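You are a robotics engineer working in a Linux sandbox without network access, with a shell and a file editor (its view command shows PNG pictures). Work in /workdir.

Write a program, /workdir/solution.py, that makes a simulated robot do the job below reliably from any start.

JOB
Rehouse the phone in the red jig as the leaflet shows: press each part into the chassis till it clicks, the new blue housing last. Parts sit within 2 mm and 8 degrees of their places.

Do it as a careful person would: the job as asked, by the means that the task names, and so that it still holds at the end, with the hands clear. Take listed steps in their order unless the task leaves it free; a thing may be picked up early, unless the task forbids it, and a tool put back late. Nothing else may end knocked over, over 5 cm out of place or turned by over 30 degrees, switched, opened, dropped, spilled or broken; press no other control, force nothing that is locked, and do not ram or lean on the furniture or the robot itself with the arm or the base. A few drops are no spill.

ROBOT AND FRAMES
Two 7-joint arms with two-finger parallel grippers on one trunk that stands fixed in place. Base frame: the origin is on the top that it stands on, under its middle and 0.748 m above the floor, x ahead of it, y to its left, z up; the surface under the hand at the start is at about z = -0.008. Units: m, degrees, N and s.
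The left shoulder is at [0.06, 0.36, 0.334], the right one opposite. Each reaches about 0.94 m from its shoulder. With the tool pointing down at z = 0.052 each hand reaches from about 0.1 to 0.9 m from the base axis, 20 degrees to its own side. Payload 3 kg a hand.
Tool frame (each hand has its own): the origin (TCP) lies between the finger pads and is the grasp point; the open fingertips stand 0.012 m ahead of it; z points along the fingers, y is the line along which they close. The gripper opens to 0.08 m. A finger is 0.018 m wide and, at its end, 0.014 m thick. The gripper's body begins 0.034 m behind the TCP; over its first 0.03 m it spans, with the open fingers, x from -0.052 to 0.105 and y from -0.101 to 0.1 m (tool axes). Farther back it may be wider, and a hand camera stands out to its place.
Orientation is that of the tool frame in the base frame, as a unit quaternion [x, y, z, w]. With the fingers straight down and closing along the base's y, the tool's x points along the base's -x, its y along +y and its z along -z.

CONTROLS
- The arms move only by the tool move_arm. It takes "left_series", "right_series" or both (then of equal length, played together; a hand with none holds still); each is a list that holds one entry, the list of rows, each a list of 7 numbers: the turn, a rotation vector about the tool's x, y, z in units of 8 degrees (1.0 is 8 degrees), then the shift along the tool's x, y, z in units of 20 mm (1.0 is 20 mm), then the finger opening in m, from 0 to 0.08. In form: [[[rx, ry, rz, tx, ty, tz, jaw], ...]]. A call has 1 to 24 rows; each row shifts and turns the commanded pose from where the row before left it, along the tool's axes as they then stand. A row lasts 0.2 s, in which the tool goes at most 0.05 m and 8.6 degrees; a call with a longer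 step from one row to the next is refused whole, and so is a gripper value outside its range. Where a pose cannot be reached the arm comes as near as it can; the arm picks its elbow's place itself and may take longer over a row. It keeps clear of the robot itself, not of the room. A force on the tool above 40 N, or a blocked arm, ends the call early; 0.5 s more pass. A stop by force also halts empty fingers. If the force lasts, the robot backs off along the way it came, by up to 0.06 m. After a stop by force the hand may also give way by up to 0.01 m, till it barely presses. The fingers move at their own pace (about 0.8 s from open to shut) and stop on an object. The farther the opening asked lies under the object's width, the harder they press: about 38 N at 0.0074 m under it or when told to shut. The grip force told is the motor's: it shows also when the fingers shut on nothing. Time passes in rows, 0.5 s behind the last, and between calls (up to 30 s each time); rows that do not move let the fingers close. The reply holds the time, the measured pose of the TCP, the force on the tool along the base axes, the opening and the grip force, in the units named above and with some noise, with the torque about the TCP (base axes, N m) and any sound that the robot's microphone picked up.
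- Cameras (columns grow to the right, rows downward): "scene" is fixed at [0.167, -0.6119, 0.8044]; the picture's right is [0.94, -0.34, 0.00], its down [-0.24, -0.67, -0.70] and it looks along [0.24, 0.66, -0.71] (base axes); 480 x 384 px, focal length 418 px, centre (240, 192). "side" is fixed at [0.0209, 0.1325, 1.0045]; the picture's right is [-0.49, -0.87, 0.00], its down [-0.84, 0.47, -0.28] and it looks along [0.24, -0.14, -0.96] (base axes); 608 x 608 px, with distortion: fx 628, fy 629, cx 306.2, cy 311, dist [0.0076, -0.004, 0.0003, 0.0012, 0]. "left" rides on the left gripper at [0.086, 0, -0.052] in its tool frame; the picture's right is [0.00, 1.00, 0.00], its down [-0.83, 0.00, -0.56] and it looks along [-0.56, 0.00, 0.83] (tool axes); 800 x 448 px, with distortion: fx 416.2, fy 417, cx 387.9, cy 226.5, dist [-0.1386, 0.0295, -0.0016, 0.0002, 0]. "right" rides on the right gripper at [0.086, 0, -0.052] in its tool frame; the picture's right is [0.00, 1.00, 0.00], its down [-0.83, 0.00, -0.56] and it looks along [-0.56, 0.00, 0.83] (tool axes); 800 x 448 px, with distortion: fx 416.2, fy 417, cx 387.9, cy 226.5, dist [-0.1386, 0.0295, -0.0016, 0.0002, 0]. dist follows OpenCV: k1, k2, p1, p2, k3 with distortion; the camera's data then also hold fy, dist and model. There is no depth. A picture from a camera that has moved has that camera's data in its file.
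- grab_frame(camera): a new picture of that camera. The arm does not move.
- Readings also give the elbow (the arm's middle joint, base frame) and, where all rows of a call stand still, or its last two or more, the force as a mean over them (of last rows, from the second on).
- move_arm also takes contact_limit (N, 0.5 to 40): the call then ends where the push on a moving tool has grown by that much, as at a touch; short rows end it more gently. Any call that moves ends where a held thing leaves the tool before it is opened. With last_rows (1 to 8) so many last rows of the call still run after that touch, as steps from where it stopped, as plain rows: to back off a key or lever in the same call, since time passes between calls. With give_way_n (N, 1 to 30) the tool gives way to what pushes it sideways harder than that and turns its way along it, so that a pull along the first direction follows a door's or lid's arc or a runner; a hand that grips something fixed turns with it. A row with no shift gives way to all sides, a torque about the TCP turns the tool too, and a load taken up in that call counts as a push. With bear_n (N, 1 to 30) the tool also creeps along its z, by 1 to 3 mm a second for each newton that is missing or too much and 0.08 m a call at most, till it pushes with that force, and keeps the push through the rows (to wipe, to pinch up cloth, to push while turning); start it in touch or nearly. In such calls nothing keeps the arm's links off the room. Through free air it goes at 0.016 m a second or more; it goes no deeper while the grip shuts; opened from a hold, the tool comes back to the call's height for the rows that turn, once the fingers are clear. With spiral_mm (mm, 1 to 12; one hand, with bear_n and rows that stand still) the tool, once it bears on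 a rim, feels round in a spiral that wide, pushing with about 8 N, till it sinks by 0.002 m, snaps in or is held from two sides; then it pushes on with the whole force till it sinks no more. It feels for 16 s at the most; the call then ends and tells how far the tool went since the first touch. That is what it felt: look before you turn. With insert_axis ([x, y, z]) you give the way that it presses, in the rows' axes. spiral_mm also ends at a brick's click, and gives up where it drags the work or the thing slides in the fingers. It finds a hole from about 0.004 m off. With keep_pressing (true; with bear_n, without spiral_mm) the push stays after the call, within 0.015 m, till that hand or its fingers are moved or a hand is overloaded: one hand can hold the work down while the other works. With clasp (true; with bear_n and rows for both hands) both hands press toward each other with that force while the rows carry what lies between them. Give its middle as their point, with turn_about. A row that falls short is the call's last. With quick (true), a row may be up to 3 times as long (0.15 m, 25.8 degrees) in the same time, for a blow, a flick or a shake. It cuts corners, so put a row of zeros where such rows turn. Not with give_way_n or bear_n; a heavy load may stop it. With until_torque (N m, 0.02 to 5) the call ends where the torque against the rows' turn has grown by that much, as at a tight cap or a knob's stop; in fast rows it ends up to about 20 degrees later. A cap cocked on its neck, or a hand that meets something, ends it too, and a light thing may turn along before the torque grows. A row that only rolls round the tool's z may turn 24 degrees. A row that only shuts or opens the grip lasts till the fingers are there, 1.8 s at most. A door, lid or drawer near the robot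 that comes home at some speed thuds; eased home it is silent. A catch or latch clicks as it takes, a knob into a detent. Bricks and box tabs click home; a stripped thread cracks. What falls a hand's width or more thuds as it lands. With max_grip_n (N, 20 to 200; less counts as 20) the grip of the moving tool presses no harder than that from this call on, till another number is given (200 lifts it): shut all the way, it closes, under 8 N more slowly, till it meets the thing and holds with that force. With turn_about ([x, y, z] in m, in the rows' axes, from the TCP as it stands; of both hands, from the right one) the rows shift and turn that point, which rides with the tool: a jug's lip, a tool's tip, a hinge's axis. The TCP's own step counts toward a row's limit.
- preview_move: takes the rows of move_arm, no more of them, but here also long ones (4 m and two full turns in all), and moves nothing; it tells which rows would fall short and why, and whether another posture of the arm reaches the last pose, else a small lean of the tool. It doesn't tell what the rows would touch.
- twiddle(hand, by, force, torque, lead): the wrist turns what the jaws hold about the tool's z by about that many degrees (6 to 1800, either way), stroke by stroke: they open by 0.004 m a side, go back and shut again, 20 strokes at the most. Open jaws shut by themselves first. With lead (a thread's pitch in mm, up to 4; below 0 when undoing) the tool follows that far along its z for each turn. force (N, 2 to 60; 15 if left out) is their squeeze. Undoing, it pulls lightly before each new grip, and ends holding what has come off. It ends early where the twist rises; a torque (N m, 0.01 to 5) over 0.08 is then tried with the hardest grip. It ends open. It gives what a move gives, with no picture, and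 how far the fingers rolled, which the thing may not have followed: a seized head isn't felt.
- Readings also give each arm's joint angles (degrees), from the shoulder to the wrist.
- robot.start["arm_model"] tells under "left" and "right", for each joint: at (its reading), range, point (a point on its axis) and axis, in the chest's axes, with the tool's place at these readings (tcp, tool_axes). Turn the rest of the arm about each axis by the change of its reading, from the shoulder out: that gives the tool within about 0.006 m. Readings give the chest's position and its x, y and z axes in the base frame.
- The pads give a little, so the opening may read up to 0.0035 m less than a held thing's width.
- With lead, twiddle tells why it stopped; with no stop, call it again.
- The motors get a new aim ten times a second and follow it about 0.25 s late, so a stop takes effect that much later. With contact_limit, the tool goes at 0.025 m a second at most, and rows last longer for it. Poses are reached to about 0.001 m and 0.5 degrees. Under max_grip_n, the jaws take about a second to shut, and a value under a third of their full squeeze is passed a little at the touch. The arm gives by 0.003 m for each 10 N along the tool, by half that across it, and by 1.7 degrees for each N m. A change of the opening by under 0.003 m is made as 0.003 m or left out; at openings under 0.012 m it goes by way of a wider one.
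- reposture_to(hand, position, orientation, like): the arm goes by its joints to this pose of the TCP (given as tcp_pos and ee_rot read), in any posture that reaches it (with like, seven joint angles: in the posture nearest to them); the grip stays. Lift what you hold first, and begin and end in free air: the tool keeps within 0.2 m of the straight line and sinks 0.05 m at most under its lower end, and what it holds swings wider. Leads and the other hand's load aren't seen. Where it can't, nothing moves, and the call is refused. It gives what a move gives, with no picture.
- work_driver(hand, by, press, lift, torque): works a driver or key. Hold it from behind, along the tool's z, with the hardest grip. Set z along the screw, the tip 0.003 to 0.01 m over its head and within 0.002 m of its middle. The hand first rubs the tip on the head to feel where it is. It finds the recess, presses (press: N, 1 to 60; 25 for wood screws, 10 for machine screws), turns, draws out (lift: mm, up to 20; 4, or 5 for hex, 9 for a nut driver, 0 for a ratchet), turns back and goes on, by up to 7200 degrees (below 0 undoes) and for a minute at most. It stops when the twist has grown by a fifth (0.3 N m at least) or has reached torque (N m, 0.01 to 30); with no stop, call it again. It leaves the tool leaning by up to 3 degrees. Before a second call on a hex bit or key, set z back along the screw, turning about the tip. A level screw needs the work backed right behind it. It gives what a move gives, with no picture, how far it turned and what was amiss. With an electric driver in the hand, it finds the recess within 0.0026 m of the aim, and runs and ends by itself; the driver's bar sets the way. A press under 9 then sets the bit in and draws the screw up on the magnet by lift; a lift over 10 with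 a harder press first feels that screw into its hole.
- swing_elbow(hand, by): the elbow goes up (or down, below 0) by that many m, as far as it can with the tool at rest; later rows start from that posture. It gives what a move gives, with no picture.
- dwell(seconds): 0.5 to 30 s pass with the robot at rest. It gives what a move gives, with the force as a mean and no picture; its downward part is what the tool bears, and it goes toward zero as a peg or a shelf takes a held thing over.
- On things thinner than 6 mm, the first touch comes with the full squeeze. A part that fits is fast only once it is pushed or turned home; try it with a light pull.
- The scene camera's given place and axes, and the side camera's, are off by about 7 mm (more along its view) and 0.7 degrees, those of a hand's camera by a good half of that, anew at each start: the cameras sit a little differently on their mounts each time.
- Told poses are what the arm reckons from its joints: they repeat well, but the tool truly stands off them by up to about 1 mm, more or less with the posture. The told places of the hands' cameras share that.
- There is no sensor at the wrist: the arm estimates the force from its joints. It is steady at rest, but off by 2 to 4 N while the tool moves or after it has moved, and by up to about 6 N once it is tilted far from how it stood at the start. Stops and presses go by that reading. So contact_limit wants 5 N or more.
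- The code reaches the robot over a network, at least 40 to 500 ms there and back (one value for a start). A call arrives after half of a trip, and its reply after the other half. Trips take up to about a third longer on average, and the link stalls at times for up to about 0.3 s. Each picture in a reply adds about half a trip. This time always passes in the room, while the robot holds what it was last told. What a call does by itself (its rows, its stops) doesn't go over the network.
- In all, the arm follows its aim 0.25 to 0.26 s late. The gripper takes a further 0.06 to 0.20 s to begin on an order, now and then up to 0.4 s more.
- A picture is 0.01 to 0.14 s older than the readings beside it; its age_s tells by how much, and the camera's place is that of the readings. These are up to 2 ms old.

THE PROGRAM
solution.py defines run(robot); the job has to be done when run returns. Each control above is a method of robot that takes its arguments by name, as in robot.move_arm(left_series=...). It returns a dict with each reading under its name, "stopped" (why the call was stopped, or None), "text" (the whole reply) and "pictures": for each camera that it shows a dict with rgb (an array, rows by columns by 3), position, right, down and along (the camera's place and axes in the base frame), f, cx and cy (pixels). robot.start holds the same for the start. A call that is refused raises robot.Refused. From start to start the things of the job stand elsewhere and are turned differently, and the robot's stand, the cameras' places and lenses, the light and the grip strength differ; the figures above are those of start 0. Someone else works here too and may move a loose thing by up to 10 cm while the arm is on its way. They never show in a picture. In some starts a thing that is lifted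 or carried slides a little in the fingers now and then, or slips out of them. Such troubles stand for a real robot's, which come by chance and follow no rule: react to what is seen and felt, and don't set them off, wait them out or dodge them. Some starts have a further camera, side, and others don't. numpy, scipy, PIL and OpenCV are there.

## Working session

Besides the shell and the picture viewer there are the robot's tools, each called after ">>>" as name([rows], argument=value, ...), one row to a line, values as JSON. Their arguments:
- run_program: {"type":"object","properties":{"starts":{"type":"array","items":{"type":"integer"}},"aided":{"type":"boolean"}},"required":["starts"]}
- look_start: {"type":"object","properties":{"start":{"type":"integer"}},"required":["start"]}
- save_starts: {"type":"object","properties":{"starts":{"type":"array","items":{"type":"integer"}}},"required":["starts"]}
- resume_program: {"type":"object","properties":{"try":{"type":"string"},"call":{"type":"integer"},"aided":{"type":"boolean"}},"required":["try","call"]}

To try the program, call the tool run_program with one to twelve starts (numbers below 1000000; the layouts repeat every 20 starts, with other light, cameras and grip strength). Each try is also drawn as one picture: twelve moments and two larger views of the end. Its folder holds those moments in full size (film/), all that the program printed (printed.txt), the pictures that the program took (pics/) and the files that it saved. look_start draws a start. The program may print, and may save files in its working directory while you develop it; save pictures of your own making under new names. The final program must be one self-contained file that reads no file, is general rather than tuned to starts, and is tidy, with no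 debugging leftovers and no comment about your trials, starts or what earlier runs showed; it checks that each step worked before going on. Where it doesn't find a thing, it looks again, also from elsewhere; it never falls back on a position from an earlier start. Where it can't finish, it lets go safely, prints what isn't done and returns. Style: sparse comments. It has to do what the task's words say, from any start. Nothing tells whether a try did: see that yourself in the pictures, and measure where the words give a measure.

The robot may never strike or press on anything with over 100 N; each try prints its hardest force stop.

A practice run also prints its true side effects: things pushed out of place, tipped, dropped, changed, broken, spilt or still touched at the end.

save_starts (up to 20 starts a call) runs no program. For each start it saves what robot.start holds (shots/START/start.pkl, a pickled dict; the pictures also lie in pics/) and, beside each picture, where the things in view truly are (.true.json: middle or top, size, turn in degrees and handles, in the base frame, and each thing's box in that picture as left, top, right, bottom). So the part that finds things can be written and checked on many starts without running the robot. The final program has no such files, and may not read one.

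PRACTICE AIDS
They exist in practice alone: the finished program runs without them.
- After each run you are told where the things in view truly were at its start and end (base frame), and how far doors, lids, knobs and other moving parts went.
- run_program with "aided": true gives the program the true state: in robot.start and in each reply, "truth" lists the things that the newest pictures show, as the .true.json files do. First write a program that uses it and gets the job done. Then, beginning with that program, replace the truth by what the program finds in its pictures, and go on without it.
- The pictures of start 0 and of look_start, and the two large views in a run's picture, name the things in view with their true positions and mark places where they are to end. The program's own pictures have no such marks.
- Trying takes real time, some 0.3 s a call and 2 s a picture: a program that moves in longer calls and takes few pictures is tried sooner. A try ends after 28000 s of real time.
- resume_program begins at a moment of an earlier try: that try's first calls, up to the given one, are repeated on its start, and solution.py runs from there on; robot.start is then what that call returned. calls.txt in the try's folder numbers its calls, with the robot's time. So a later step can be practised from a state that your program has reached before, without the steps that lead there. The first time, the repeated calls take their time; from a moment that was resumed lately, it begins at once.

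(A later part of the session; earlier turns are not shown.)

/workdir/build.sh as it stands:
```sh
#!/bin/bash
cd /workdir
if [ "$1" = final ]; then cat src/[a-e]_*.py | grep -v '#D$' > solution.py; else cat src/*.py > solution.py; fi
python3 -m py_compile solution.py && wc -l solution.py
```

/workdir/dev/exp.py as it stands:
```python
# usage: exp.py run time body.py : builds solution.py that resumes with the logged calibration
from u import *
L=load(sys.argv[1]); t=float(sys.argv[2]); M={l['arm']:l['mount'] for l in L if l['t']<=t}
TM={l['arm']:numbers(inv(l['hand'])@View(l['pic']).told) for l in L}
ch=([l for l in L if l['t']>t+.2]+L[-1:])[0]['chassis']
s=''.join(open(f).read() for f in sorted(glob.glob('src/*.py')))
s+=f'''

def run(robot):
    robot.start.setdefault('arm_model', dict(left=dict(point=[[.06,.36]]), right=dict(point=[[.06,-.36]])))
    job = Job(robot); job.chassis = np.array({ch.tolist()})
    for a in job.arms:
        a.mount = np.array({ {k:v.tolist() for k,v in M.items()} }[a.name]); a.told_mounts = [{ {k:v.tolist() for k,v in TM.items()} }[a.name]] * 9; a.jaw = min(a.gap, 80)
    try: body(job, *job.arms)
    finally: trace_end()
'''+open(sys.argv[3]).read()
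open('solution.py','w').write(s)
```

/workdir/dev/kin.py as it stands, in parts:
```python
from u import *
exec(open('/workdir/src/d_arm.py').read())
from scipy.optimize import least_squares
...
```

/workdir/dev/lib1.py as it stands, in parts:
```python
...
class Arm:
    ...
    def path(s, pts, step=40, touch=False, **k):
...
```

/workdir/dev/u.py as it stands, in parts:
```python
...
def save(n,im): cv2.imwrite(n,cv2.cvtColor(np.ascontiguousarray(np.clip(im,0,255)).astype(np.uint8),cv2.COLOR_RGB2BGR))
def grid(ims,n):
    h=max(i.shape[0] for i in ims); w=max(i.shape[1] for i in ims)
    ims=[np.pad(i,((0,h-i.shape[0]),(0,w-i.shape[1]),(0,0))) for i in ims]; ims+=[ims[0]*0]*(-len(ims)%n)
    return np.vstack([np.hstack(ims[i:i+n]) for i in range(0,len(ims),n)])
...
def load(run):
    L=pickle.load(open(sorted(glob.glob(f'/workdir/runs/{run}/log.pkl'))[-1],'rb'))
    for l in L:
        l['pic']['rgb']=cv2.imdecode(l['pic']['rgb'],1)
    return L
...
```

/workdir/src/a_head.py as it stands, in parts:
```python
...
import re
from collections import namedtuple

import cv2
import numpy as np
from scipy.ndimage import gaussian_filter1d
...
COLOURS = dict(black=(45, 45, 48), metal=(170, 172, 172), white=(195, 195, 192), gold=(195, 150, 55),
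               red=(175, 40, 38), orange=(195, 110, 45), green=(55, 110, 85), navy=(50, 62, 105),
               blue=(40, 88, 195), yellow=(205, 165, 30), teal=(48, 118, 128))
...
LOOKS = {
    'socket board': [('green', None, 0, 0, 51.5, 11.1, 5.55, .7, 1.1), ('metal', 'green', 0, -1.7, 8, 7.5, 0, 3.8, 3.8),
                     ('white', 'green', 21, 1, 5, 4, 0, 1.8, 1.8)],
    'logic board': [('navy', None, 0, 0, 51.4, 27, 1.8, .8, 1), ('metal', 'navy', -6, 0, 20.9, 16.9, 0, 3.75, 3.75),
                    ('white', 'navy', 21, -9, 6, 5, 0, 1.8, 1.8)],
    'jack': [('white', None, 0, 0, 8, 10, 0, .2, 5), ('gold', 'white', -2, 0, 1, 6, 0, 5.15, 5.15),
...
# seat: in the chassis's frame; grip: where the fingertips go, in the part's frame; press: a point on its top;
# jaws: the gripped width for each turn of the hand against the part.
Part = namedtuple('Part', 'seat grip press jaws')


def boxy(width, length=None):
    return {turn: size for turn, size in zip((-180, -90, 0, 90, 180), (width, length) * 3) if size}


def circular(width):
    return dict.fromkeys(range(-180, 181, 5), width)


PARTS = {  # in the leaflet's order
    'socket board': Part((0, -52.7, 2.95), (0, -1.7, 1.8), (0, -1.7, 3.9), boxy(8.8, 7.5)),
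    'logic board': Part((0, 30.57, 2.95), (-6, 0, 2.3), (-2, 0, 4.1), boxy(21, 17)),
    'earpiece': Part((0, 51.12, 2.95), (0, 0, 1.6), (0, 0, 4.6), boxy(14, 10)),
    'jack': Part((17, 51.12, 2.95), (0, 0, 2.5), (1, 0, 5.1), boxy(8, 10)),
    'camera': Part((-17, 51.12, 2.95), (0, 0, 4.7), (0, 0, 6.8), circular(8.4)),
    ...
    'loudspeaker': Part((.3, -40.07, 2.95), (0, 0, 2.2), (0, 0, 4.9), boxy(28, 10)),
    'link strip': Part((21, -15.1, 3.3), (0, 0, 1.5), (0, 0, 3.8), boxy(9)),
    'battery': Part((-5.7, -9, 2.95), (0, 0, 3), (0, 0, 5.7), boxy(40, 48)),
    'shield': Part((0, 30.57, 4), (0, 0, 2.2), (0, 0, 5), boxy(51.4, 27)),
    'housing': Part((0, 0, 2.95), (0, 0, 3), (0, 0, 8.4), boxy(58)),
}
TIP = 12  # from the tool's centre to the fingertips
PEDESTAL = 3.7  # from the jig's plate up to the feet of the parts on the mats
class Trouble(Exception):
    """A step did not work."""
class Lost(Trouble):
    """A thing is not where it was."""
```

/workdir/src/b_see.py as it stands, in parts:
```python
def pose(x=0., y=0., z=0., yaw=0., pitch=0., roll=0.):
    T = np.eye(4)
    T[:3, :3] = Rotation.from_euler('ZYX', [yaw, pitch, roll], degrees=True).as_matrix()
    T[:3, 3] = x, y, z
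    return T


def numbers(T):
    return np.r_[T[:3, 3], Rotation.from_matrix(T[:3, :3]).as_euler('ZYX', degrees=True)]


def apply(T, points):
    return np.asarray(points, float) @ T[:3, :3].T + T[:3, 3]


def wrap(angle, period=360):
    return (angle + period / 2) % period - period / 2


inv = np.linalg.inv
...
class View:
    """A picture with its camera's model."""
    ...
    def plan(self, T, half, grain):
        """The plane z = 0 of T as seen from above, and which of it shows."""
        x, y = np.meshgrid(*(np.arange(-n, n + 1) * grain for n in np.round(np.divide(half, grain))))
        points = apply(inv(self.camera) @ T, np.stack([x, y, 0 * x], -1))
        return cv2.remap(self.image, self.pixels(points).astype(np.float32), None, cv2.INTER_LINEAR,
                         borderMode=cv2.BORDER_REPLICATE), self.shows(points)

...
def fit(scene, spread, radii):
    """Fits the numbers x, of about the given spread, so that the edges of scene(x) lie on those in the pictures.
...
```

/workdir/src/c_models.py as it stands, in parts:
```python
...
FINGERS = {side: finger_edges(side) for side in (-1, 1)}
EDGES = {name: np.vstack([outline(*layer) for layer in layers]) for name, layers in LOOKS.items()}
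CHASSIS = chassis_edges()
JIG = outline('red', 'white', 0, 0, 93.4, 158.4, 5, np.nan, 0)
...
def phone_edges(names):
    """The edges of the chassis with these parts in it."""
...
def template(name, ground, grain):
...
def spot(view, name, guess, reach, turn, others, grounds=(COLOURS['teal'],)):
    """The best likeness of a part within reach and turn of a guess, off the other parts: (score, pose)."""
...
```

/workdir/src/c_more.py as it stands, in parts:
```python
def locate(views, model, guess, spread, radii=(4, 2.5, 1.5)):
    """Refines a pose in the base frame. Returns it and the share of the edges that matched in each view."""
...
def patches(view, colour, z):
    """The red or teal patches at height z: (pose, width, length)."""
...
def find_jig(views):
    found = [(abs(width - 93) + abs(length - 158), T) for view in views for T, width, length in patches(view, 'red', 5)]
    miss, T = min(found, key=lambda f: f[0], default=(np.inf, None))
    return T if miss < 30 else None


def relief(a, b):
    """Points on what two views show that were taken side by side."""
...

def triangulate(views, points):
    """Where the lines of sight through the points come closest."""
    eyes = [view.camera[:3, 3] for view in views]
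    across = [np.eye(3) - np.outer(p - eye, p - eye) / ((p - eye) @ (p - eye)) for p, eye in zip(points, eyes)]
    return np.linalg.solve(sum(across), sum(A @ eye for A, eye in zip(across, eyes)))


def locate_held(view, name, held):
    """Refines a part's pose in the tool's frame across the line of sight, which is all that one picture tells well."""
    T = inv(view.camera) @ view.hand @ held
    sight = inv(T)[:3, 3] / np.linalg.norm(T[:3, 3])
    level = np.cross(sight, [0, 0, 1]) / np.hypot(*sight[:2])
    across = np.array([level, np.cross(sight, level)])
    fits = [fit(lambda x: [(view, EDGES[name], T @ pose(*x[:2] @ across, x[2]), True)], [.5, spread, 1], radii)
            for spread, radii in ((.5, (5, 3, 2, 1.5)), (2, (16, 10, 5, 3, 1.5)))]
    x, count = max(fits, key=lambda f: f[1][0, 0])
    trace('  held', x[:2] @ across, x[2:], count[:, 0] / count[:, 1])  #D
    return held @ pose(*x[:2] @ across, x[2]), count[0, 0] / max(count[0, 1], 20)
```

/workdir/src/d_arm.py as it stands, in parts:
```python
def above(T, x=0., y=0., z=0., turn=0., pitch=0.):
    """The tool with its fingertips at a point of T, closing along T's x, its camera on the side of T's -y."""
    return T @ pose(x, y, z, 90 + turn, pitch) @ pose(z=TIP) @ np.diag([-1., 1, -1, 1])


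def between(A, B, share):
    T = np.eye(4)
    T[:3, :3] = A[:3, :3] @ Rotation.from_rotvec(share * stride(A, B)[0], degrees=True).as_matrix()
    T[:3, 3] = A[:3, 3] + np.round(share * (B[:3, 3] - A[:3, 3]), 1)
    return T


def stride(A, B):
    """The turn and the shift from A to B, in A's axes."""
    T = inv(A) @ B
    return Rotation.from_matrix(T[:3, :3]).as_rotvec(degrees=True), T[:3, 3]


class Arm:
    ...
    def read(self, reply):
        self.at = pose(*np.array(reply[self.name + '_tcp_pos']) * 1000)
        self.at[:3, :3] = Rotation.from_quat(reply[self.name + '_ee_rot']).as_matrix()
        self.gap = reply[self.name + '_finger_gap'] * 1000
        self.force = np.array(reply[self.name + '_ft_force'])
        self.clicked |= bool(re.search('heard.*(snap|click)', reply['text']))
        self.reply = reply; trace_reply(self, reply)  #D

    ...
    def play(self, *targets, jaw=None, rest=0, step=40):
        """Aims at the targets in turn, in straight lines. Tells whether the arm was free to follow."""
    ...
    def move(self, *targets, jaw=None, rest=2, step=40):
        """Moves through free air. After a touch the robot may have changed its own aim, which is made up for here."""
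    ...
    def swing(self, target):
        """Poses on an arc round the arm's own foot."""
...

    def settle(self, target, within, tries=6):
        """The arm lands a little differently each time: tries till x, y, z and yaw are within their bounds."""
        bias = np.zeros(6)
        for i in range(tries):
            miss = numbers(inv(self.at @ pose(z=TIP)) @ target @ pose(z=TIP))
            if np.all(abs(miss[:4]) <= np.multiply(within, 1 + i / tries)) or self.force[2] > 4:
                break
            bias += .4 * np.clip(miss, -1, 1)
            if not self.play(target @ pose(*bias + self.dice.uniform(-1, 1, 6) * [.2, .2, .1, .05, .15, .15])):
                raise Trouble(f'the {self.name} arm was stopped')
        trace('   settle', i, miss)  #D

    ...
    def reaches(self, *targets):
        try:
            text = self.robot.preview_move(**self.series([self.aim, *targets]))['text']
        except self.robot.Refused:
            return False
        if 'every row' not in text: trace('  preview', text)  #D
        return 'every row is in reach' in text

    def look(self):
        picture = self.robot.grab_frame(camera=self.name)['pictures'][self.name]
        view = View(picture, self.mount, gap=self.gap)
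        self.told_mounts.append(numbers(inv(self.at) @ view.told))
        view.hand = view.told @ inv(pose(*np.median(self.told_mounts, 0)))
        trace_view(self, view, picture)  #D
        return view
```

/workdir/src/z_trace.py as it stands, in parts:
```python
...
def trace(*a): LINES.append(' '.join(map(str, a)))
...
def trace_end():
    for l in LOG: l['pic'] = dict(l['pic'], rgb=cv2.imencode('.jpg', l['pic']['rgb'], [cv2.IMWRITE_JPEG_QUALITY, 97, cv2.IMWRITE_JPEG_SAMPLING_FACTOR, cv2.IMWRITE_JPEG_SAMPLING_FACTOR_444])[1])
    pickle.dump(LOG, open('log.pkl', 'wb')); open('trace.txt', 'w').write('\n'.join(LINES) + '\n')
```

```bash
cd /workdir && cp -r src src_old2 && python3 - <<'E'
import re
p='src/a_head.py'; s=open(p).read()
s=s.replace("""# jaws: the gripped width for each turn of the hand against the part.
Part = namedtuple('Part', 'seat grip press jaws')
""","""# jaws: the gripped width for each turn of the hand against the part; slide: how far up a long part the grip may be moved.
Part = namedtuple('Part', 'seat grip press jaws slide', defaults=[0])
Grip = namedtuple('Grip', 'hand turn width')
""")
s=s.replace("range(-180, 181, 5)","range(-180, 181, 15)").replace("boxy(9)),","boxy(9), 22),").replace("boxy(58)),","boxy(58), 45),")
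open(p,'w').write(s)
p='src/d_arm.py'; s=open(p).read()
s=s.replace('''    """The tool with its fingertips at a point of T, closing along T's x, its camera on the side of T's -y."""
    return T @ pose(x, y, z, 90 + turn, pitch) @ pose(z=TIP) @ np.diag([-1., 1, -1, 1])''','''    """The tool with its fingertips' lowest edge at a point of T, closing along T's x, its camera on the side of T's -y."""
    return T @ pose(x, y, z, 90 + turn, pitch) @ pose(-6 * np.sign(pitch), 0, TIP) @ np.diag([-1., 1, -1, 1])''')
s=s.replace('''    def settle(self''','''    def outward(self, hand):
        """From the arm's foot to its wrist, seen from above."""
        return apply(hand, (0, 0, -207))[:2] - self.base

    def eased(self, hand):
        """Close to its own foot the arm has to lean the hand outward."""
        x, y = self.outward(hand)
        lean = np.clip((340 - np.hypot(x, y)) / 3.6, 0, 40) / np.hypot(x, y)
        leant = hand.copy()
        leant[:3, :3] = Rotation.from_rotvec([-y * lean, x * lean, 0], degrees=True).as_matrix() @ hand[:3, :3]
        return leant

    def raise_elbow(self):
        if abs(self.reply[self.name + '_joint angles'][2]) > 25:
            old = self.reply[self.name + '_joint angles']  #D
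            with suppress(self.robot.Refused):
                self.read(self.robot.swing_elbow(hand=self.name, by=.3))
            trace('  elbow', old, self.reply[self.name + '_joint angles'])  #D

    def settle(self''')
s=s.replace("""        if 'every row' not in text: trace('  preview', text)  #D
""","""        self.why = re.sub(r'(?s).*short: |; short by|and \\d.*degrees', '', text)[:90]  #D
""")
open(p,'w').write(s)
p='src/a_head.py'; s=open(p).read()
s=s.replace("from collections import namedtuple\n","from collections import namedtuple\nfrom contextlib import suppress\nfrom itertools import product\n")
open(p,'w').write(s)
E
cat > src/e_job.py <<'E'


class Job:
    def __init__(self, robot):
        self.robot = robot
        self.arms = [Arm(robot, 'right'), Arm(robot, 'left')]
        self.arm, self.turn = None, 0
        self.chassis, self.chassis_for = None, {}
        self.places, self.done = {}, []
        self.obstacles = np.zeros((0, 3))

    def park(self, arm):
        x, y = (1, 0) if self.chassis is None else self.chassis[:2, 3] - arm.base
        angle = np.arctan2(y, x) + arm.side * np.radians(75)
        home = above(pose(*arm.base + 340 * np.array([np.cos(angle), np.sin(angle)]), 330, -90))
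        arm.play(pose(z=max(340 - arm.aim[2, 3], 0)) @ arm.aim)
        arm.move(*arm.swing(home), jaw=80)

    def over_jig(self, arm, turn=0, z=110):
        return arm.eased(above(self.chassis, 0, 0, z, turn))

    def stand_by(self, turn=0):
        """Brings the hand over the jig, where it has room to turn."""
        arm = self.arm
        turns = np.linspace(self.turn, turn, int(abs(turn - self.turn) / 80) + 2) if turn != self.turn else [turn]
        arm.move(pose(z=max(50 - arm.aim[2, 3], 0)) @ arm.aim, *(self.over_jig(arm, t) for t in turns))
        self.turn = turn

    def call(self, arm):
        """Gives the work area to one arm, or to none. Each arm has its own slightly different idea of where things are."""
        if self.arm is arm:
            return
        if self.arm:
            self.stand_by()
            self.park(self.arm)
            self.chassis_for[self.arm] = self.chassis
        self.arm, self.chassis = arm, self.chassis_for.get(arm, self.chassis)
        if arm:
            arm.move(*arm.swing(self.over_jig(arm, z=320)))
            arm.raise_elbow()
            if arm not in self.chassis_for:
                self.calibrate()

    def calibrate(self):
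        """Finds the chassis, and how the camera sits on the hand."""
        arm = self.arm
        for height in 100, 150, 125:
            arm.move(arm.eased(above(self.chassis, 0, 35, height, pitch=25)), jaw=80, rest=4)
            first = arm.look()
            jig = find_jig([first])
            if jig is not None:
                arm.move(arm.eased(above(jig, 0, 25, 68)), jaw=20, rest=5)
                mount, chassis, share = locate_camera([first, arm.look()], jig)
                if share > .5:
                    arm.mount, self.chassis = mount, chassis
                    return
        raise Trouble('the chassis is not to be seen')

    def find_chassis(self):
        cameras = self.robot.start['pictures']
        self.chassis = find_jig(map(View, cameras.values()))
        for arm in self.arms:
            self.park(arm)
        if self.chassis is None:
            self.chassis = find_jig(View(self.robot.grab_frame(camera=name)['pictures'][name]) for name in cameras)
        if self.chassis is None:
            raise Trouble('the red jig is not to be seen')
        self.call(min(self.arms, key=lambda arm: np.linalg.norm(self.chassis[:2, 3] - arm.base)))

    def survey(self):
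        """Finds the parts on the mats, and what stands up around them."""
        arm, mats = self.arm, []
        _, _, z, yaw = numbers(self.chassis)[:4]
        arm.play(self.over_jig(arm, z=250), jaw=80)
        for side in -1, 1:
            views = []
            for x in 130, 200:
                arm.move(arm.eased(above(self.chassis, side * x, 30, 290, pitch=28)), rest=3)
                views.append(arm.look())
            points = relief(*views)
            self.obstacles = np.vstack([self.obstacles, points[(points[:, 2] > z + 35) & (points[:, 2] < z + 180)]])
            mats += [(views[1], pose(*mat[:3, 3], yaw + wrap(numbers(mat)[3] - yaw, 90)))
                     for mat, width, _ in patches(views[1], 'teal', z + PEDESTAL) if width > 100]
        arm.move(self.over_jig(arm, z=280))
        for name in sorted(PARTS, key=lambda name: -np.prod(LOOKS[name][0][4:6])):
            found = [spot(view, name, mat, 110, 20, self.places) for view, mat in mats]
            score, self.places[name] = max(found, key=lambda f: f[0], default=(0, self.chassis))
            trace('  spot', name, round(score, 2), numbers(self.places[name])[:4])  #D

    def search(self, name, enough):
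        """Looks for a part round its last known place, then all round the jig."""
        arm, level = self.arm, self.chassis[2, 3] + PEDESTAL
        near_x, near_y, _ = apply(inv(self.chassis), self.places[name][:3, 3])
        lookouts = [(near_x, near_y, 120), (near_x, near_y, 200), *product((-200, 0, 200), (-90, 0), [200])]
        best, yaw = 0, numbers(self.places[name])[3]
        self.stand_by()
        for x, y, z in lookouts:
            lookout = arm.eased(above(self.chassis, x, min(y, 0) + 25, z, pitch=20))
            if best < enough and self.crowding(lookout) < 1 and arm.reaches(lookout):
                arm.move(lookout, jaw=80, rest=3)
                view = arm.look()
                others = {other: T for other, T in self.places.items() if spot(view, other, T, 6, 4, {})[0] > .5}
                middle = pose(*apply(self.chassis, (x, y, 0))[:2], level, yaw)
                grounds = COLOURS['teal'], COLOURS['red'], np.median(view.image, (0, 1))
                score, found = spot(view, name, middle, z, 45 if name == 'camera' else 85, others, grounds)
                trace('  search', (round(x), round(y), z), round(score, 2), numbers(found)[:4])  #D
                if score > best:
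                    best, self.places[name] = score, found

    def crowding(self, hand):
        """How far the things around reach into the room that the gripper, its camera and the wrist need."""
        x, y, z = apply(inv(hand), self.obstacles).T
        depth = np.max([np.min([x - back, front - x, side - abs(y), -start - z], 0)
                        for back, front, side, start in ((-30, 30, 108, 28), (0, 110, 60, 28), (-58, 58, 58, 80))], 0)
        return np.sort(np.r_[np.zeros(30), depth[depth > 0]])[-30:].mean()

    def options(self, name, tried):
        """The ways to take a part from its place to its seat: (cost, arm, grip)."""
        part = PARTS[name]
        ends = self.places[name], self.chassis @ pose(*part.seat)
        askew = numbers(inv(ends[1]) @ ends[0])[3]
        for turn, pitch, slide in product(part.jaws, (0, -12, 12, 24, 36), {0, part.slide}):
            grip = Grip(above(pose(y=slide), *part.grip, turn, pitch), turn, part.jaws[turn])
            hands = [T @ grip.hand for T in ends]
            cost = sum(map(self.crowding, hands)) + abs(turn) / 60 + abs(turn + askew) / 80 + abs(pitch) / 8 + (slide > 0)
            cost += sum(max(2 - np.linalg.norm(stride(old.hand, grip.hand)[0]) / 45, 0) for old in tried)
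            for arm in self.arms:
                near, far = sorted(np.linalg.norm(arm.outward(hand)) for hand in hands)
                if near > 230 and far < 760:
                    yield cost + max(330 - near, 0) / 15 + .5 * (arm is not self.arm), arm, grip

    def choose(self, name, tried):
        """Calls the arm for the best grip that is in reach."""
        if self.arm:
            self.stand_by()
            self.arm.raise_elbow()
        failed = []  #D
        for cost, arm, grip in sorted(self.options(name, tried), key=lambda option: option[0]):
            way = []
            if arm is not self.arm:
                self.call(None)
                way = arm.swing(self.over_jig(arm, z=320))
            start, end = self.places[name] @ grip.hand, self.chassis @ pose(*PARTS[name].seat) @ grip.hand
            way += [self.over_jig(arm, turn) for turn in (grip.turn / 2, grip.turn)] + [start @ HIGH_VIEW, start @ LOW_VIEW]
            way += [pose(*margin) @ start for margin in ((-3, -3), (-3, 3))] + [end]
            if arm.reaches(*way):
                trace('  choose', arm.name, grip.turn, 'pitch %.0f y %.0f' % (np.degrees(np.arcsin(grip.hand[2, 0])), grip.hand[1, 3]), round(cost, 1), 'crowd', round(self.crowding(start), 1), round(self.crowding(end), 1), 'after', len(failed), failed[:1])  #D
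                self.call(arm)
                return grip
            failed.append((arm.name, grip.turn, arm.why))  #D
        trace('  noreach', len(failed), failed[:12])  #D
        raise Trouble('it is out of reach')

    def sight(self, name, grip):
        """Measures a lying part from high and from low, and leaves the hand over it."""
        arm, place = self.arm, self.places[name]
        self.stand_by(grip.turn)
        arm.move(place @ grip.hand @ HIGH_VIEW, jaw=grip.width + 16, rest=3)
        high = arm.look()
        ground = np.median(high.plan(place, np.add(LOOKS[name][0][4:6], 5), 1)[0], (0, 1))
        score, found = spot(high, name, place, 25, 15, {}, [COLOURS['teal'], ground])
        old = place  #D
        place, share = locate([high], EDGES[name], found, [1, 1, .01, 4])
        trace('  view', round(score, 2), numbers(inv(old) @ place)[:4], share)  #D
        if score + share[0] < 1.1:
            raise Lost('it is not where it was')
        arm.move(place @ grip.hand @ LOW_VIEW, rest=3)
        self.places[name], share = locate_lying([high, arm.look()], name, place, self.chassis[2, 3] + PEDESTAL)
        trace('  sight', numbers(self.places[name])[:4], share, 'z over jig %.2f' % (self.places[name][2, 3] - self.chassis[2, 3]))  #D
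        if share < .3:
            raise Lost('it is not where it was')

    def pick(self, name, grip):
        """Grips a part. Returns its pose in the tool's frame."""
        arm, hand = self.arm, self.places[name] @ grip.hand
        arm.move(pose(z=7) @ hand, jaw=max(grip.width + 4, 13))
        arm.grip(arm.jaw)
        if not arm.play(hand, step=2):
            raise Trouble('the fingers did not get down to it')
        arm.settle(hand, [.7, .7, .25, 1])
        before = arm.at
        arm.grip(grip.width - 8)
        trace('  grip gap %.1f' % arm.gap, arm.force, stride(hand, arm.at)[1])  #D
        if abs(arm.gap - grip.width + .5) > 2.5:
            raise Trouble('the fingers missed it')
        return inv(between(before, arm.at, .5)) @ self.places[name]

    def carry(self, name, held):
        """Takes a held part low over its seat, so that it cannot fall far. Returns its pose in the tool's frame."""
        arm, start, gap = self.arm, self.arm.at, self.arm.gap
        hover = self.chassis @ pose(*PARTS[name].seat[:2], 18) @ inv(held)
        lifted = pose(z=max(hover[2, 3] - start[2, 3], 8)) @ start
        try:
            arm.move(pose(z=3) @ start, lifted, step=6, rest=1)
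            arm.move(hover, step=20, rest=3)
        except Trouble:
            if arm.gap > gap - 3:
                arm.play(lifted, pose(z=1) @ start, step=10)
            raise
        finally:
            self.places[name] = pose(*(arm.at @ held)[:2, 3], self.chassis[2, 3] + PEDESTAL, numbers(arm.at @ held)[3])
        found, share = locate_held(arm.look(), name, held)
        if arm.gap < gap - 3:
            raise Trouble('it slipped')
        return found if share > .4 else held

    def lay(self, name, held):
        """Lowers a held part into its pocket, which guides it the last of the way, and lets go."""
        arm = self.arm
        self.places[name] = self.chassis @ pose(*PARTS[name].seat)
        seat = self.places[name] @ inv(held)
        arm.move(pose(z=6) @ seat, step=5, rest=1)
        arm.settle(pose(z=6) @ seat, [.4, .4, .6, np.degrees(.8 / max(LOOKS[name][0][4:6]))])
        arm.play(pose(z=seat[2, 3] + 2.2 - arm.at[2, 3]) @ arm.aim, step=1.5)
        trace('  down', numbers(inv(self.places[name]) @ arm.at @ held), arm.force)  #D
        self.let_go()

    def let_go(self):
        if self.arm:
            self.arm.grip(max(self.arm.gap + 5, 13))
            self.arm.play(pose(z=14) @ self.arm.aim, step=7)

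    def inspect(self, name):
        """Checks that a part lies in its pocket, and follows the chassis, which has some play in the jig."""
        arm = self.arm
        if self.turn:
            self.stand_by()
        arm.move(arm.eased(above(self.chassis, 0, 5 + max(PARTS[name].seat[1], 0) * .8, 60)), jaw=40, rest=3)
        view = arm.look()
        found, share = locate([view], phone_edges(self.done), self.chassis, [.5, .5, .02, .3], (5, 3, 2, 1.5))
        trace('  chassis', numbers(inv(self.chassis) @ found)[:4], share)  #D
        if share[0] > .5:
            self.chassis = found
        seat = self.chassis @ pose(*PARTS[name].seat) @ pose(z=0 if arm.clicked else 1.1)
        found, share = locate([view], EDGES[name], seat, [1, 1, 1e-4, 3], (6, 4, 2.5, 1.5))
        x, y, _, yaw = numbers(inv(seat) @ found)[:4]
        trace('  inspect', numbers(inv(seat) @ found)[:4], share)  #D
        if share[0] < .4 or np.hypot(x, y) > 1.6 or abs(yaw) > 7:
            raise Trouble('it does not lie in its pocket')

    def press(self, name):
        """Presses harder and harder till it clicks. The shut fingers lean a little: flat on flat they judder."""
        arm, part = self.arm, PARTS[name]
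        points = [above(self.chassis @ pose(*part.seat), *part.press, pitch=pitch) for pitch in (-5, 5, 15, 25, 35)]
        point = next((T for T in points if np.linalg.norm(arm.outward(T)) > 290 and arm.reaches(T)), points[-1])
        arm.move(pose(z=18) @ point, pose(z=5) @ point, jaw=0)
        arm.grip(0)
        arm.play(pose(z=-1) @ point, step=1.2)
        log = [(arm.at[2, 3] - point[2, 3], arm.force[2])]  #D
        for _ in range(20):
            if arm.clicked or arm.force[2] > 31 or arm.at[2, 3] < point[2, 3] - 2:
                break
            arm.play(pose(z=-1.8 if arm.force[2] < 22 else -1) @ arm.aim, step=1)
            log.append((arm.at[2, 3] - point[2, 3], arm.force[2]))  #D
        trace('  press', ' '.join('/'.join('%.1f' % v for v in l) for l in log), arm.clicked)  #D
        arm.play(pose(z=3) @ point, step=4)
        arm.move(pose(z=15) @ point, step=8)

    def seat(self, name, grip):
        held = self.carry(name, self.pick(name, grip))
        self.arm.clicked = False
        self.lay(name, held)
        for _ in range(2):
            self.inspect(name)
            if not self.arm.clicked:
                self.press(name)
            if self.arm.clicked:
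                return
        raise Trouble('it did not click')

    def install(self, name):
        tried, reason, enough = [], None, .6
        for _ in range(7):
            try:
                if isinstance(reason, Lost):
                    self.search(name, enough)
                    enough += .15
                grip = self.choose(name, tried)
                self.sight(name, grip)
                tried.append(grip)
                self.seat(name, grip)
                del self.places[name]
                self.done.append(name)
                return
            except Trouble as trouble:
                reason = trouble
                trace('TROUBLE', trouble, self.arm and self.arm.reply['clock']); self.arm and self.arm.look()  #D
                self.let_go()
                if not self.arm:
                    break
        raise Trouble(f'{name}: {reason}')

    def work(self):
        self.find_chassis()
        self.survey()
        for name in PARTS:
            trace('==', name, self.arm.reply['clock'])  #D
            self.install(name)
        self.inspect('housing')


def run(robot):
    job = Job(robot)
    try:
        job.work()
        print('The phone is rehoused.')
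    except (Trouble, robot.Refused) as trouble:
        print(f'Stopped ({trouble}). Not in place:', ', '.join(name for name in PARTS if name not in job.done))
    finally:  #D
        trace_end()  #D
    with suppress(Trouble, robot.Refused):
        job.let_go()
        job.call(None)
E
python3 - <<'E'
import re
p='/workdir/src/c_more.py'; s=open(p).read()
a=s.index('def triangulate'); b=s.index('def locate_held')
s=s[:a]+'''def locate_camera(views, jig):
    """Fits the fingers and the level jig. Returns the camera's error, the chassis and the share of its edges that matched."""
    mount = np.eye(4)

    def scene(x):
        items = []
        for view, drift in zip(views, (np.eye(4), pose(*x[10:16]))):
            to_camera = inv(view.told @ mount @ pose(*x[:6]))
            items += [(view, model, to_camera @ view.hand @ pose(8.85, side * view.gap / 2, 0, 90, 0, 90), False)
                      for side, model in FINGERS.items()]
            items += [(view, model, to_camera @ jig @ pose(*x[6:10]) @ drift, True) for model in models]
        return items

    for models, radii in ([JIG], (40, 20, 10, 5)), ([JIG, CHASSIS], (3, 2)), ([CHASSIS], (2, 1.5)):
        x, count = fit(scene, [3] * 3 + [.4] * 3 + [5] * 4 + [.1] * 3 + [.02] * 3, radii)
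        mount, jig = mount @ pose(*x[:6]), jig @ pose(*x[6:10])
    trace('calib', numbers(mount), numbers(jig)[:4], count[:, 0] / count[:, 1])  #D
    return mount, jig, count[-1, 0] / max(count[-1, 1], 20)


def locate_lying(views, name, guess, level):
    """Fits a part at the given level or, failing that, higher or lower along the first view's line of sight."""
    sight = guess[:3, 3] - views[0].camera[:3, 3]
    best = guess, 0
    for rise in 0, -2, 2, -4, 4, -6, -8, -10, -12:
        start = pose(*sight * (level + rise - guess[2, 3]) / sight[2]) @ guess
        found, share = locate(views, EDGES[name], start, [1, 1, 1 if rise else .1, 2], (6, 4, 2.5, 1.5))
        if share.min() > best[1] + .05:
            best = found, share.min()
        if best[1] > .6:
            break
    return best


'''+s[b:]
open(p,'w').write(s)
p='/workdir/src/d_arm.py'; s=open(p).read()
s=s.replace('''def between(''','''HIGH_VIEW, LOW_VIEW = pose(z=-90), pose(10, 0, -16)  # where the hand looks from before a grip


def between(''')
open(p,'w').write(s)
E
cat > dev/sum.py <<'E'
# usage: sum.py N|name..: short account of the last N runs
import sys,os,re
a=sys.argv[1:]; runs=sorted(os.listdir('runs'))
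runs=runs[-int(a[0]):] if a[0].isdigit() else a
for r in runs:
    pr=open(f'runs/{r}/printed.txt').read().strip().splitlines()
    print('#',r,pr[-1][:200] if pr else '')
    if not os.path.exists(f'runs/{r}/trace.txt'): continue
    T=re.sub(' +',' ',open(f'runs/{r}/trace.txt').read()).replace('[ ','[').replace(' ]',']')
    for b in T.split('\n== '):
        ls=b.split('\n'); odd=[l for l in ls[1:] if re.search('TROUBLE|LOST|RESYNC|noreach|search|stopped|out of reach|thud|pop',l) or 'choose' in l and not re.search(' 0 pitch -?0 .*after 0',l)]
        if odd: print('  ',ls[0][:22],'|',' | '.join(re.sub(r'\(the readings.*|; the commanded.*','',l.strip())[:110] for l in odd[:8]))
E
./build.sh
```

```text
893 solution.py
```

>>> run_program(starts=[27,44])

```text
start 27: the program ran to its end; ended at 518 s after 438 calls; force stops 3, the hardest at 40 N; side effects: none; picture: runs/027_start27/film.png
truly, at the start (base frame, m): blue logic board middle [0.335, -0.143, 0.015], turned -120.0 degrees; green socket board middle [0.251, 0.257, 0.015], turned -97.0 degrees; square camera middle [0.363, 0.266, 0.016], turned -99.0 degrees; gold earpiece middle [0.356, 0.216, 0.015], turned -101.0 degrees; white headphone jack middle [0.348, 0.167, 0.015], turned -96.0 degrees; round vibration motor middle [0.309, 0.274, 0.015], turned -98.0 degrees; long loudspeaker middle [0.301, 0.224, 0.015], turned -100.0 degrees; orange link strip middle [0.266, 0.175, 0.015], turned -102.0 degrees; black board shield middle [0.281, -0.117, 0.015], turned -115.0 degrees; small phone battery middle [0.219, -0.086, 0.016], turned -117.0 degrees; new blue housing middle [0.232, -0.197, 0.017], turned -119.0 degrees; blue charging board middle [0.418, 0.356, 0.042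], turned -96.0 degrees; phone leaflet middle [0.571, 0.067, 0.132], turned -93.0 degrees; white sleeve middle [0.465, 0.487, 0.03], turned -96.0 degrees; silver torch lens middle [0.36, 0.364, 0.018], turned -96.0 degrees; peg holder middle [0.35, 0.365, 0.008], turned -96.0 degrees
truly, at the end (base frame, m): blue logic board middle [0.331, 0.055, 0.014], turned -97.0 degrees; green socket board middle [0.249, 0.065, 0.014], turned -97.0 degrees; square camera middle [0.354, 0.07, 0.016], turned -96.0 degrees; gold earpiece middle [0.352, 0.053, 0.015], turned -96.0 degrees; white headphone jack middle [0.35, 0.036, 0.015], turned -97.0 degrees; round vibration motor middle [0.264, 0.084, 0.014], turned -96.0 degrees; long loudspeaker middle [0.261, 0.063, 0.015], turned -96.0 degrees; orange link strip middle [0.284, 0.039, 0.014], turned -96.0 degrees; black board shield middle [0.331, 0.055, 0.016], turned -96.0 degrees; small phone battery middle [0.293, 0.065, 0.015], turned -97.0 degrees; new blue housing middle [0.301, 0.059, 0.017], turned -97.0 degrees; white sleeve middle [0.465, 0.487, 0.03], turned -96.0 degrees; blue charging board middle [0.418, 0.356, 0.042], turned -96.0 degrees; black top panel middle [0.375, 0.497, 0.004], turned -96.0 degrees; blue port bung middle [0.323, 0.391, 0.018], turned -96.0 degrees; orange cell spacer middle [0.29, 0.507, 0.006], turned -96.0 degrees
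The phone is rehoused.

start 44: the program ran to its end; ended at 49 s after 50 calls; force stops 0; side effects: none; picture: runs/027_start44/film.png
truly, at the start (base frame, m): blue logic board middle [0.212, -0.148, 0.011], turned -101.0 degrees; green socket board middle [0.065, 0.215, 0.011], turned -101.0 degrees; square camera middle [0.178, 0.215, 0.012], turned -103.0 degrees; gold earpiece middle [0.167, 0.166, 0.011], turned -105.0 degrees; white headphone jack middle [0.156, 0.117, 0.011], turned -100.0 degrees; round vibration motor middle [0.124, 0.227, 0.011], turned -102.0 degrees; long loudspeaker middle [0.113, 0.178, 0.011], turned -104.0 degrees; orange link strip middle [0.074, 0.132, 0.011], turned -106.0 degrees; black board shield middle [0.153, -0.14, 0.011], turned -96.0 degrees; small phone battery middle [0.084, -0.13, 0.012], turned -98.0 degrees; new blue housing middle [0.132, -0.232, 0.013], turned -100.0 degrees; phone leaflet middle [0.509, -0.019, 0.128], turned -86.0 degrees; blue charging board middle [0.317, 0.323, 0.038], turned -92.0 degrees; white sleeve middle [0.355, 0.457, 0.026], turned -92.0 degrees; power bank leaflet middle [0.53, 0.622, 0.128], turned -92.0 degrees; silver torch lens middle [0.26, 0.327, 0.014], turned -92.0 degrees
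truly, at the end (base frame, m): blue logic board middle [0.212, -0.148, 0.011], turned -101.0 degrees; green socket board middle [0.065, 0.215, 0.011], turned -101.0 degrees; square camera middle [0.178, 0.215, 0.012], turned -103.0 degrees; gold earpiece middle [0.167, 0.166, 0.011], turned -105.0 degrees; white headphone jack middle [0.156, 0.117, 0.011], turned -100.0 degrees; round vibration motor middle [0.124, 0.227, 0.011], turned -102.0 degrees; long loudspeaker middle [0.113, 0.178, 0.011], turned -104.0 degrees; orange link strip middle [0.074, 0.132, 0.011], turned -106.0 degrees; black board shield middle [0.153, -0.14, 0.011], turned -96.0 degrees; small phone battery middle [0.084, -0.13, 0.012], turned -98.0 degrees; new blue housing middle [0.132, -0.232, 0.013], turned -100.0 degrees; blue charging board middle [0.317, 0.323, 0.038], turned -92.0 degrees; white sleeve middle [0.355, 0.457, 0.026], turned -92.0 degrees; power bank leaflet middle [0.53, 0.622, 0.128], turned -92.0 degrees; black top panel middle [0.265, 0.461, 0.0], turned -92.0 degrees; silver torch lens middle [0.26, 0.327, 0.014], turned -92.0 degrees
Stopped (socket board: it is out of reach). Not in place: socket board, logic board, earpiece, jack, camera, motor, loudspeaker, link strip, battery, shield, housing
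```

```bash
cd /workdir && python3 dev/sum.py 2; cut -c1-1500 runs/027_start44/trace.txt; grep -v '>>' runs/027_start27/trace.txt | tr -s ' ' | cut -c1-150 | head -90
```

```text
# 027_start27 The phone is rehoused.
   socket board 32.4 | choose right 0 pitch 12 y -5 2.0 crowd 0.0 0.0 after 2 [('right', 0, "row 8 (row 8: the arm would meet the rob | >> 52.0 ['right hand out of reach, approached as far as the arm can: row 1'] [1.2 0.3 -0.3] | TROUBLE it is not where it was 61.7 | search (-192, -74, 120) 0.69 [251.61 257.04 12.99 -98.53] | choose right 0 pitch 12 y -5 1.5 crowd 0.0 0.0 after 2 [('right', 0, "row 4 (row 4: the arm would meet the rob
   logic board 108.3 | >> 143.4 ['heard: snap', 'stopped in row 2 (right hand): the force on the tool passed its limit at 40 N 
   earpiece 145.7 | >> 175.6 ['heard: snap', 'stopped in row 2 (right hand): the force on the tool passed its limit at 40 N 
   camera 217.2 | >> 231.8 ['stopped in row 1 (right hand): the force on the tool passed its limit at 40 N 
   motor 270.1 | RESYNC (array([0.11, -0.12, -0.01]), array([1.79, -0.21, -0.4])) [0.1 1.7 -1.2]
   battery 377.2 | RESYNC (array([-0.34, 0.11, 0.34]), array([-0.5, -0.7, 2.6])) [-0.2 1.3 0.6]
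   shield 427.5 | RESYNC (array([-0.1 , 0.23, 0.09]), array([0.86, -1.4 , 0.1])) [2.1 -0.4 1.]
# 027_start44 Stopped (socket board: it is out of reach). Not in place: socket board, logic board, earpiece, jack, camera, motor, loudspeaker, link strip, battery, shield, housing
   socket board 31.7 | noreach 26 [('right', 90, 'row 7, 8, 9, 10 (row 7: the arm would meet the other arm 0.015 m ; another posture  | TROUBLE it is out of reach None
   >> 12.1 ['left hand out of reach, approached as far as the arm can: row 1'] [-0.6 -0.6 -0.3]
  elbow [24.3, -34.6, 36.1, 145.0, 21.4, 65.9, 44.1] [43.2, -29.5, 19.3, 145.7, 10.5, 62.9, 53.2]
calib [ 0.27 -1.06  6.78  0.31 -0.01 -0.18] [222.56  17.98   5.49 -92.19] [1.   1.   1.   0.48 0.48 0.94]
  spot housing 0.64 [ 132.4  -230.89    9.19 -100.76]
  spot battery 0.92 [  84.62 -130.54    9.19  -97.91]
  spot logic board 0.83 [ 211.9  -148.17    9.19 -102.91]
  spot shield 0.84 [ 152.15 -139.82    9.19  -97.91]
  spot link strip 0.83 [  73.99  132.05    9.19 -106.88]
  spot socket board 0.7 [ 65.79 214.54   9.19 -96.21]
  spot loudspeaker 0.81 [ 113.53  177.68    9.19 -102.87]
  spot earpiece 0.8 [ 167.17  166.15    9.19 -112.87]
  spot camera 0.89 [ 178.22  214.55    9.19 -102.87]
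  spot motor 0.84 [ 124.62  226.21    9.19 -102.87]
  spot jack 0.93 [ 156.15  117.01    9.19 -102.87]
== socket board 31.7
  noreach 26 [('right', 90, 'row 7, 8, 9, 10 (row 7: the arm would meet the other arm 0.015 m ; another posture of the '), ('right', -90, "row 7, 8, 9, 10, 11 (row 7: the arm would meet the robot's body 0.227 m ; another posture "), ('right', 0, "row 7, 8, 9, 10, 11 (row 7: the arm would meet the robot's body 0.032 m ; another posture "), ('right', 90, "row 10 (row 10: the arm would meet the robot's body 0.006 m ; another posture of the arm r"), ('right', 90, 'row 7, 8, 9, 10, 11 (row 7: the arm would meet the other arm 0.052 m ; another posture of '), ('right', -90, "row 7, 8, 9, 10, 11 (row 7: the arm would meet the robot's body 0.242 m ; another posture "), ('right', -90, "row 7, 8, 9, 10, 11 (row 7: the arm would meet the robot's body 0.215 m ; another posture "), ('right', 0, "row 7, 8, 9, 10, 11 (row 7: the arm would meet the robot's body 0.01 m ; another posture o"), ('right', 180, "row 7, 8, 9, 10, 11 (row 7: the arm would meet the robot's body 0.058 m ; another posture "), ('right', -180, "row 6, 7, 8, 9, 10, 11 (row 6: the arm would meet the robot's body 0.0 m ; another posture"), ('right', 90, 'row 7, 8, 9, 10, 11 (row 7: the arm would meet the other arm 0.082 m ; another posture of '), ('right', 180, "row 7, 8, 9, 10, 11 (row 7: the arm would meet the robot's body 0.047 m ; another posture ")]
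TROUBLE it is out of reach None
 elbow [21.4, -32.2, 29.0, 145.5, 16.9, 64.4, 32.7] [31.1, -30.0, 20.3, 145.8, 11.5, 63.1, 37.2]
calib [-0.02 2.6 -4.06 -0.46 0.13 0.14] [300.78 58.66 9.1 -96.14] [1. 1. 1. 1. 1. 1.]
 spot housing 0.76 [ 232.19 -196.31 12.8 -119.42]
 spot battery 0.93 [ 218.24 -85.79 12.8 -116.57]
 spot logic board 0.79 [ 334.05 -142.52 12.8 -121.57]
 spot shield 0.84 [ 279.62 -116.37 12.8 -116.57]
 spot link strip 0.82 [ 265.2 175.11 12.8 -102.53]
 spot socket board 0.7 [250.45 257.21 12.8 -98.53]
 spot loudspeaker 0.85 [300.94 224.27 12.8 -98.53]
 spot earpiece 0.68 [354.05 217.67 12.8 -98.43]
 spot camera 0.88 [362.77 265.52 12.8 -88.53]
 spot motor 0.93 [308.38 273.84 12.8 -98.53]
 spot jack 0.93 [348.46 166.59 12.8 -98.53]
== socket board 32.4
 choose right 0 pitch 12 y -5 2.0 crowd 0.0 0.0 after 2 [('right', 0, "row 8 (row 8: the arm would meet the robot's body 0.02 m ; another posture of t
 elbow [26.1, -13.5, 32.2, 129.9, 8.4, 61.8, 59.8] [26.1, -13.5, 32.2, 130.0, 8.5, 61.8, 59.7]
calib [ 5.26 -1.91 7.18 0.33 -0.14 0.14] [301.47 57.99 9.29 -96.68] [1. 1. 0.98 1. 1. 0.99]
 view 0.5 [ 0.34 2.86 -0. -3.3 ] [0.52]
TROUBLE it is not where it was 61.7
 search (-192, -74, 120) 0.69 [251.61 257.04 12.99 -98.53]
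 choose right 0 pitch 12 y -5 1.5 crowd 0.0 0.0 after 2 [('right', 0, "row 4 (row 4: the arm would meet the robot's body 0.014 m ; another posture of 
 view 0.52 [ 0.33 0.62 -0. -1.12] [0.61]
 sight [251.08 256.94 12.89 -96.79] 0.7384715778311502 z over jig 3.60
 settle 2 [-0.86 -0.08 1.08 0.15 -0.33 0.4 ]
 grip gap 8.2 [-1.5 -0.3 6.7] [-0.16 -0. -0.98]
 held [0.16 0.03 0.04] [0.56] [0.44]
 settle 2 [-0.17 -0.5 -0.15 -0.23 -0.01 0.03]
 down [-0.58 -0.11 2.59 -0.24 -0.02 -0.01] [0.2 0.5 1.8]
 chassis [-0.3 0.43 0.04 -0.35] [0.9]
 inspect [-0.18 0.03 0. -0.81] [0.83]
 press 1.6/8.0 0.4/11.9 True
== logic board 108.3
 choose right 0 pitch 0 y 0 0.3 crowd 0.0 0.0 after 0 []
 view 0.79 [0.65 1.45 0. 1.54] [0.93]
 sight [ 334.85 -143.77 13.03 -119.98] 0.9362958167848132 z over jig 3.70
 settle 3 [-0.35 0.95 0.27 -0.15 -0.08 -0.14]
 grip gap 20.1 [-0.5 1.2 4.1] [-0.52 -0.19 -0.27]
 held [ 0.63 -0.12 -0.06] [-1.27] [0.66]
 late (array([0.28, 0.06, 0.33]), array([ 0.87, -1.29, 0.6 ])) [-1.5 1.5 -3.1]
 settle 2 [-0.51 -0.09 -0.51 0.13 -0.31 0.17]
 down [-0.22 -0.24 2.28 0.13 0.16 -0.31] [ 0. 0.8 -0.8]
 chassis [0.02 0.29 0.04 0.3 ] [0.81]
 inspect [-0.02 0.09 0. 0.14] [0.9]
 press 1.4/7.2 0.4/0.5 True
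== earpiece 145.7
 choose right 0 pitch 0 y 0 0.0 crowd 0.0 0.0 after 0 []
 view 0.74 [ 1.68 2.69 0. -2.55] [0.9]
 sight [ 356.43 215.83 13.19 -100.97] 0.9142857142857143 z over jig 3.82
 settle 0 [ 0.64 0.21 0.11 -0.28 0.11 0.01]
 grip gap 12.9 [ 1. 1. -0.2] [-0.62 -0.21 -0.11]
 held [0.02 0.01 0.01] [-0.3] [1.]
 settle 0 [-0.08 -0.23 0.08 -0.3 0.12 -0.11]
 down [-0.02 0.12 1.68 -0.3 -0.23 0.01] [-0.1 2.8 1.2]
 chassis [ 0.15 -0.17 0. -0.02] [0.87]
 inspect [ 0.07 0.34 0. -0.58] [0.64]
 press 1.6/4.3 0.5/-0.3 True
== jack 177.9
 choose right 0 pitch 0 y 0 0.0 crowd 0.0 0.0 after 0 []
 view 0.91 [0.15 0.45 0. 1.53] [0.95]
 sight [348.66 166.55 13.11 -96.59] 0.8829787234042553 z over jig 3.74
 settle 4 [-0.3 -0.6 -0.31 0.05 -0.34 -0.13]
 grip gap 7.0 [0.9 0. 0. ] [0.22 0.53 0.31]
 held [-0.78 0.04 -0.01] [-0.06] [1.]
 settle 2 [ 0.28 -0.09 -0.62 0.1 0. -0. ]
 down [-0.36 0.05 3.07 0.1 0. -0. ] [-1.1 1.8 1. ]
 chassis [-0.23 -0.24 0.01 0.08] [0.91]
 inspect [ 0.22 0.4 0. -1.98] [0.87]
 press 1.6/3.6 1.3/9.8 1.2/14.5 1.1/17.2 0.2/19.4 True
== camera 217.2
 choose right 0 pitch 0 y 0 0.1 crowd 0.0 0.0 after 0 []
 view 0.84 [ 0.47 1.06 -0. -10.62] [0.98]
 sight [363.65 265.19 12.98 -98.98] 0.9102476040522257 z over jig 3.59
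 settle 2 [ 0.33 0.02 0.02 -0.19 0.33 0.14]
 grip gap 7.2 [-0.9 0.2 1. ] [-0.41 0.28 -0.42]
 held [-0.38 -0.14 -0.22] [0.49] [0.52]
 settle 2 [ 0.16 -0.12 0.12 -0.11 -0.11 -0.07]
 down [-0.31 0.13 2.52 -0.11 -0.07 -0.11] [-1.7 0.8 -1. ]
 chassis [-0.02 0.21 0.01 -0.08] [0.89]
 inspect [-0.13 -0.07 0. -2.93] [0.8]
 press 1.6/4.8 1.3/9.1 1.2/11.8 1.1/16.7 0.8/21.4 0.7/25.1 0.7/27.8 0.6/30.2 0.6/32.8 False
 chassis [-0.47 -0.03 0. -0.04] [0.93]
 inspect [0.31 0.14 0. 0.52] [0.82]
 press 1.9/6.1 1.5/10.3 0.7/13.4 True
== motor 270.1
 choose right 0 pitch 0 y 0 0.0 crowd 0.0 0.0 after 0 []
 view 0.87 [ 0.1 1.23 -0. 0. ] [1.]
 sight [309.41 273.46 13.14 -98.53] 1.0 z over jig 3.74
 settle 2 [-0.66 0.16 0.27 0.27 0.11 0.01]
 grip gap 8.4 [-1.5 3.1 0.2] [ 0.69 -0.17 -0.16]
 held [-0.56 0.32 0.42] [-0.] [0.56]
```

```bash
cd /workdir && sed -n 38,56p runs/027_start27/calls.txt | cut -c1-120; cat > /tmp/b.py <<'E'
def body(self, R, L):
    self.arm = arm = R
    arm.move(above(self.chassis, 0, 0, 80), jaw=13)
    for pitch in -18, -12, -5, 0, 5, 12, 24, 36:
        P = above(self.chassis, -5, -9, 2.95, pitch=pitch)
        arm.move(pose(z=20) @ P, pose(z=6) @ P)
        arm.play(pose(z=2) @ P, step=1)
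        log = []
        for i in range(8):
            arm.play(pose(z=-1) @ arm.aim, step=1)
            T = inv(self.chassis) @ arm.at
            log.append('%.2f/%.1f/%.1f' % (apply(T, (0, 0, 12))[2] - 2.95, np.degrees(np.arcsin(T[2, 0])), arm.force[2]))
            if arm.force[2] > 9: break
        trace('T', pitch, *log)
        arm.play(pose(z=5) @ P, step=3); arm.move(pose(z=20) @ P)
E
python3 dev/exp.py 027_start27 57 /tmp/b.py
cd dev; python3 - <<'E'
from u import *
L=load('027_start27'); ims=[]
for l in L:
    if l['name']=='socket board' and l['tag'] in('sight','inspect','carry'):
        v=view(l); T=pose(251.08,256.94,12.89,-96.79) if l['tag']=='sight' else l['chassis']@pose(*PARTS['socket board'].seat)@pose(z=1.1 if l['tag']=='inspect' else 15)
        ims.append(v.plan(T@pose(z=1.1),(32,10),.08)[0][::-1]); print(l['tag'],l['t'])
ims.append(template('socket board',COLOURS['teal'],.08)[::-1])
save('../v/a.png',grid(ims,2))
E
```

```text
38 63.2 s move_arm
39 64.3 s move_arm
40 66.5 s move_arm
41 66.7 s preview_move
42 69.0 s move_arm
43 69.1 s grab_frame
44 73.7 s move_arm
45 73.8 s preview_move
46 73.9 s preview_move
47 74.0 s preview_move
48 75.5 s move_arm
49 77.9 s move_arm
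50 78.0 s grab_frame
51 79.8 s move_arm
52 79.9 s grab_frame
53 81.2 s move_arm
54 82.1 s move_arm
55 83.5 s move_arm
56 84.3 s move_arm
sight 61.7
sight 77.9
sight 79.8
carry 92.0
inspect 100.2
```

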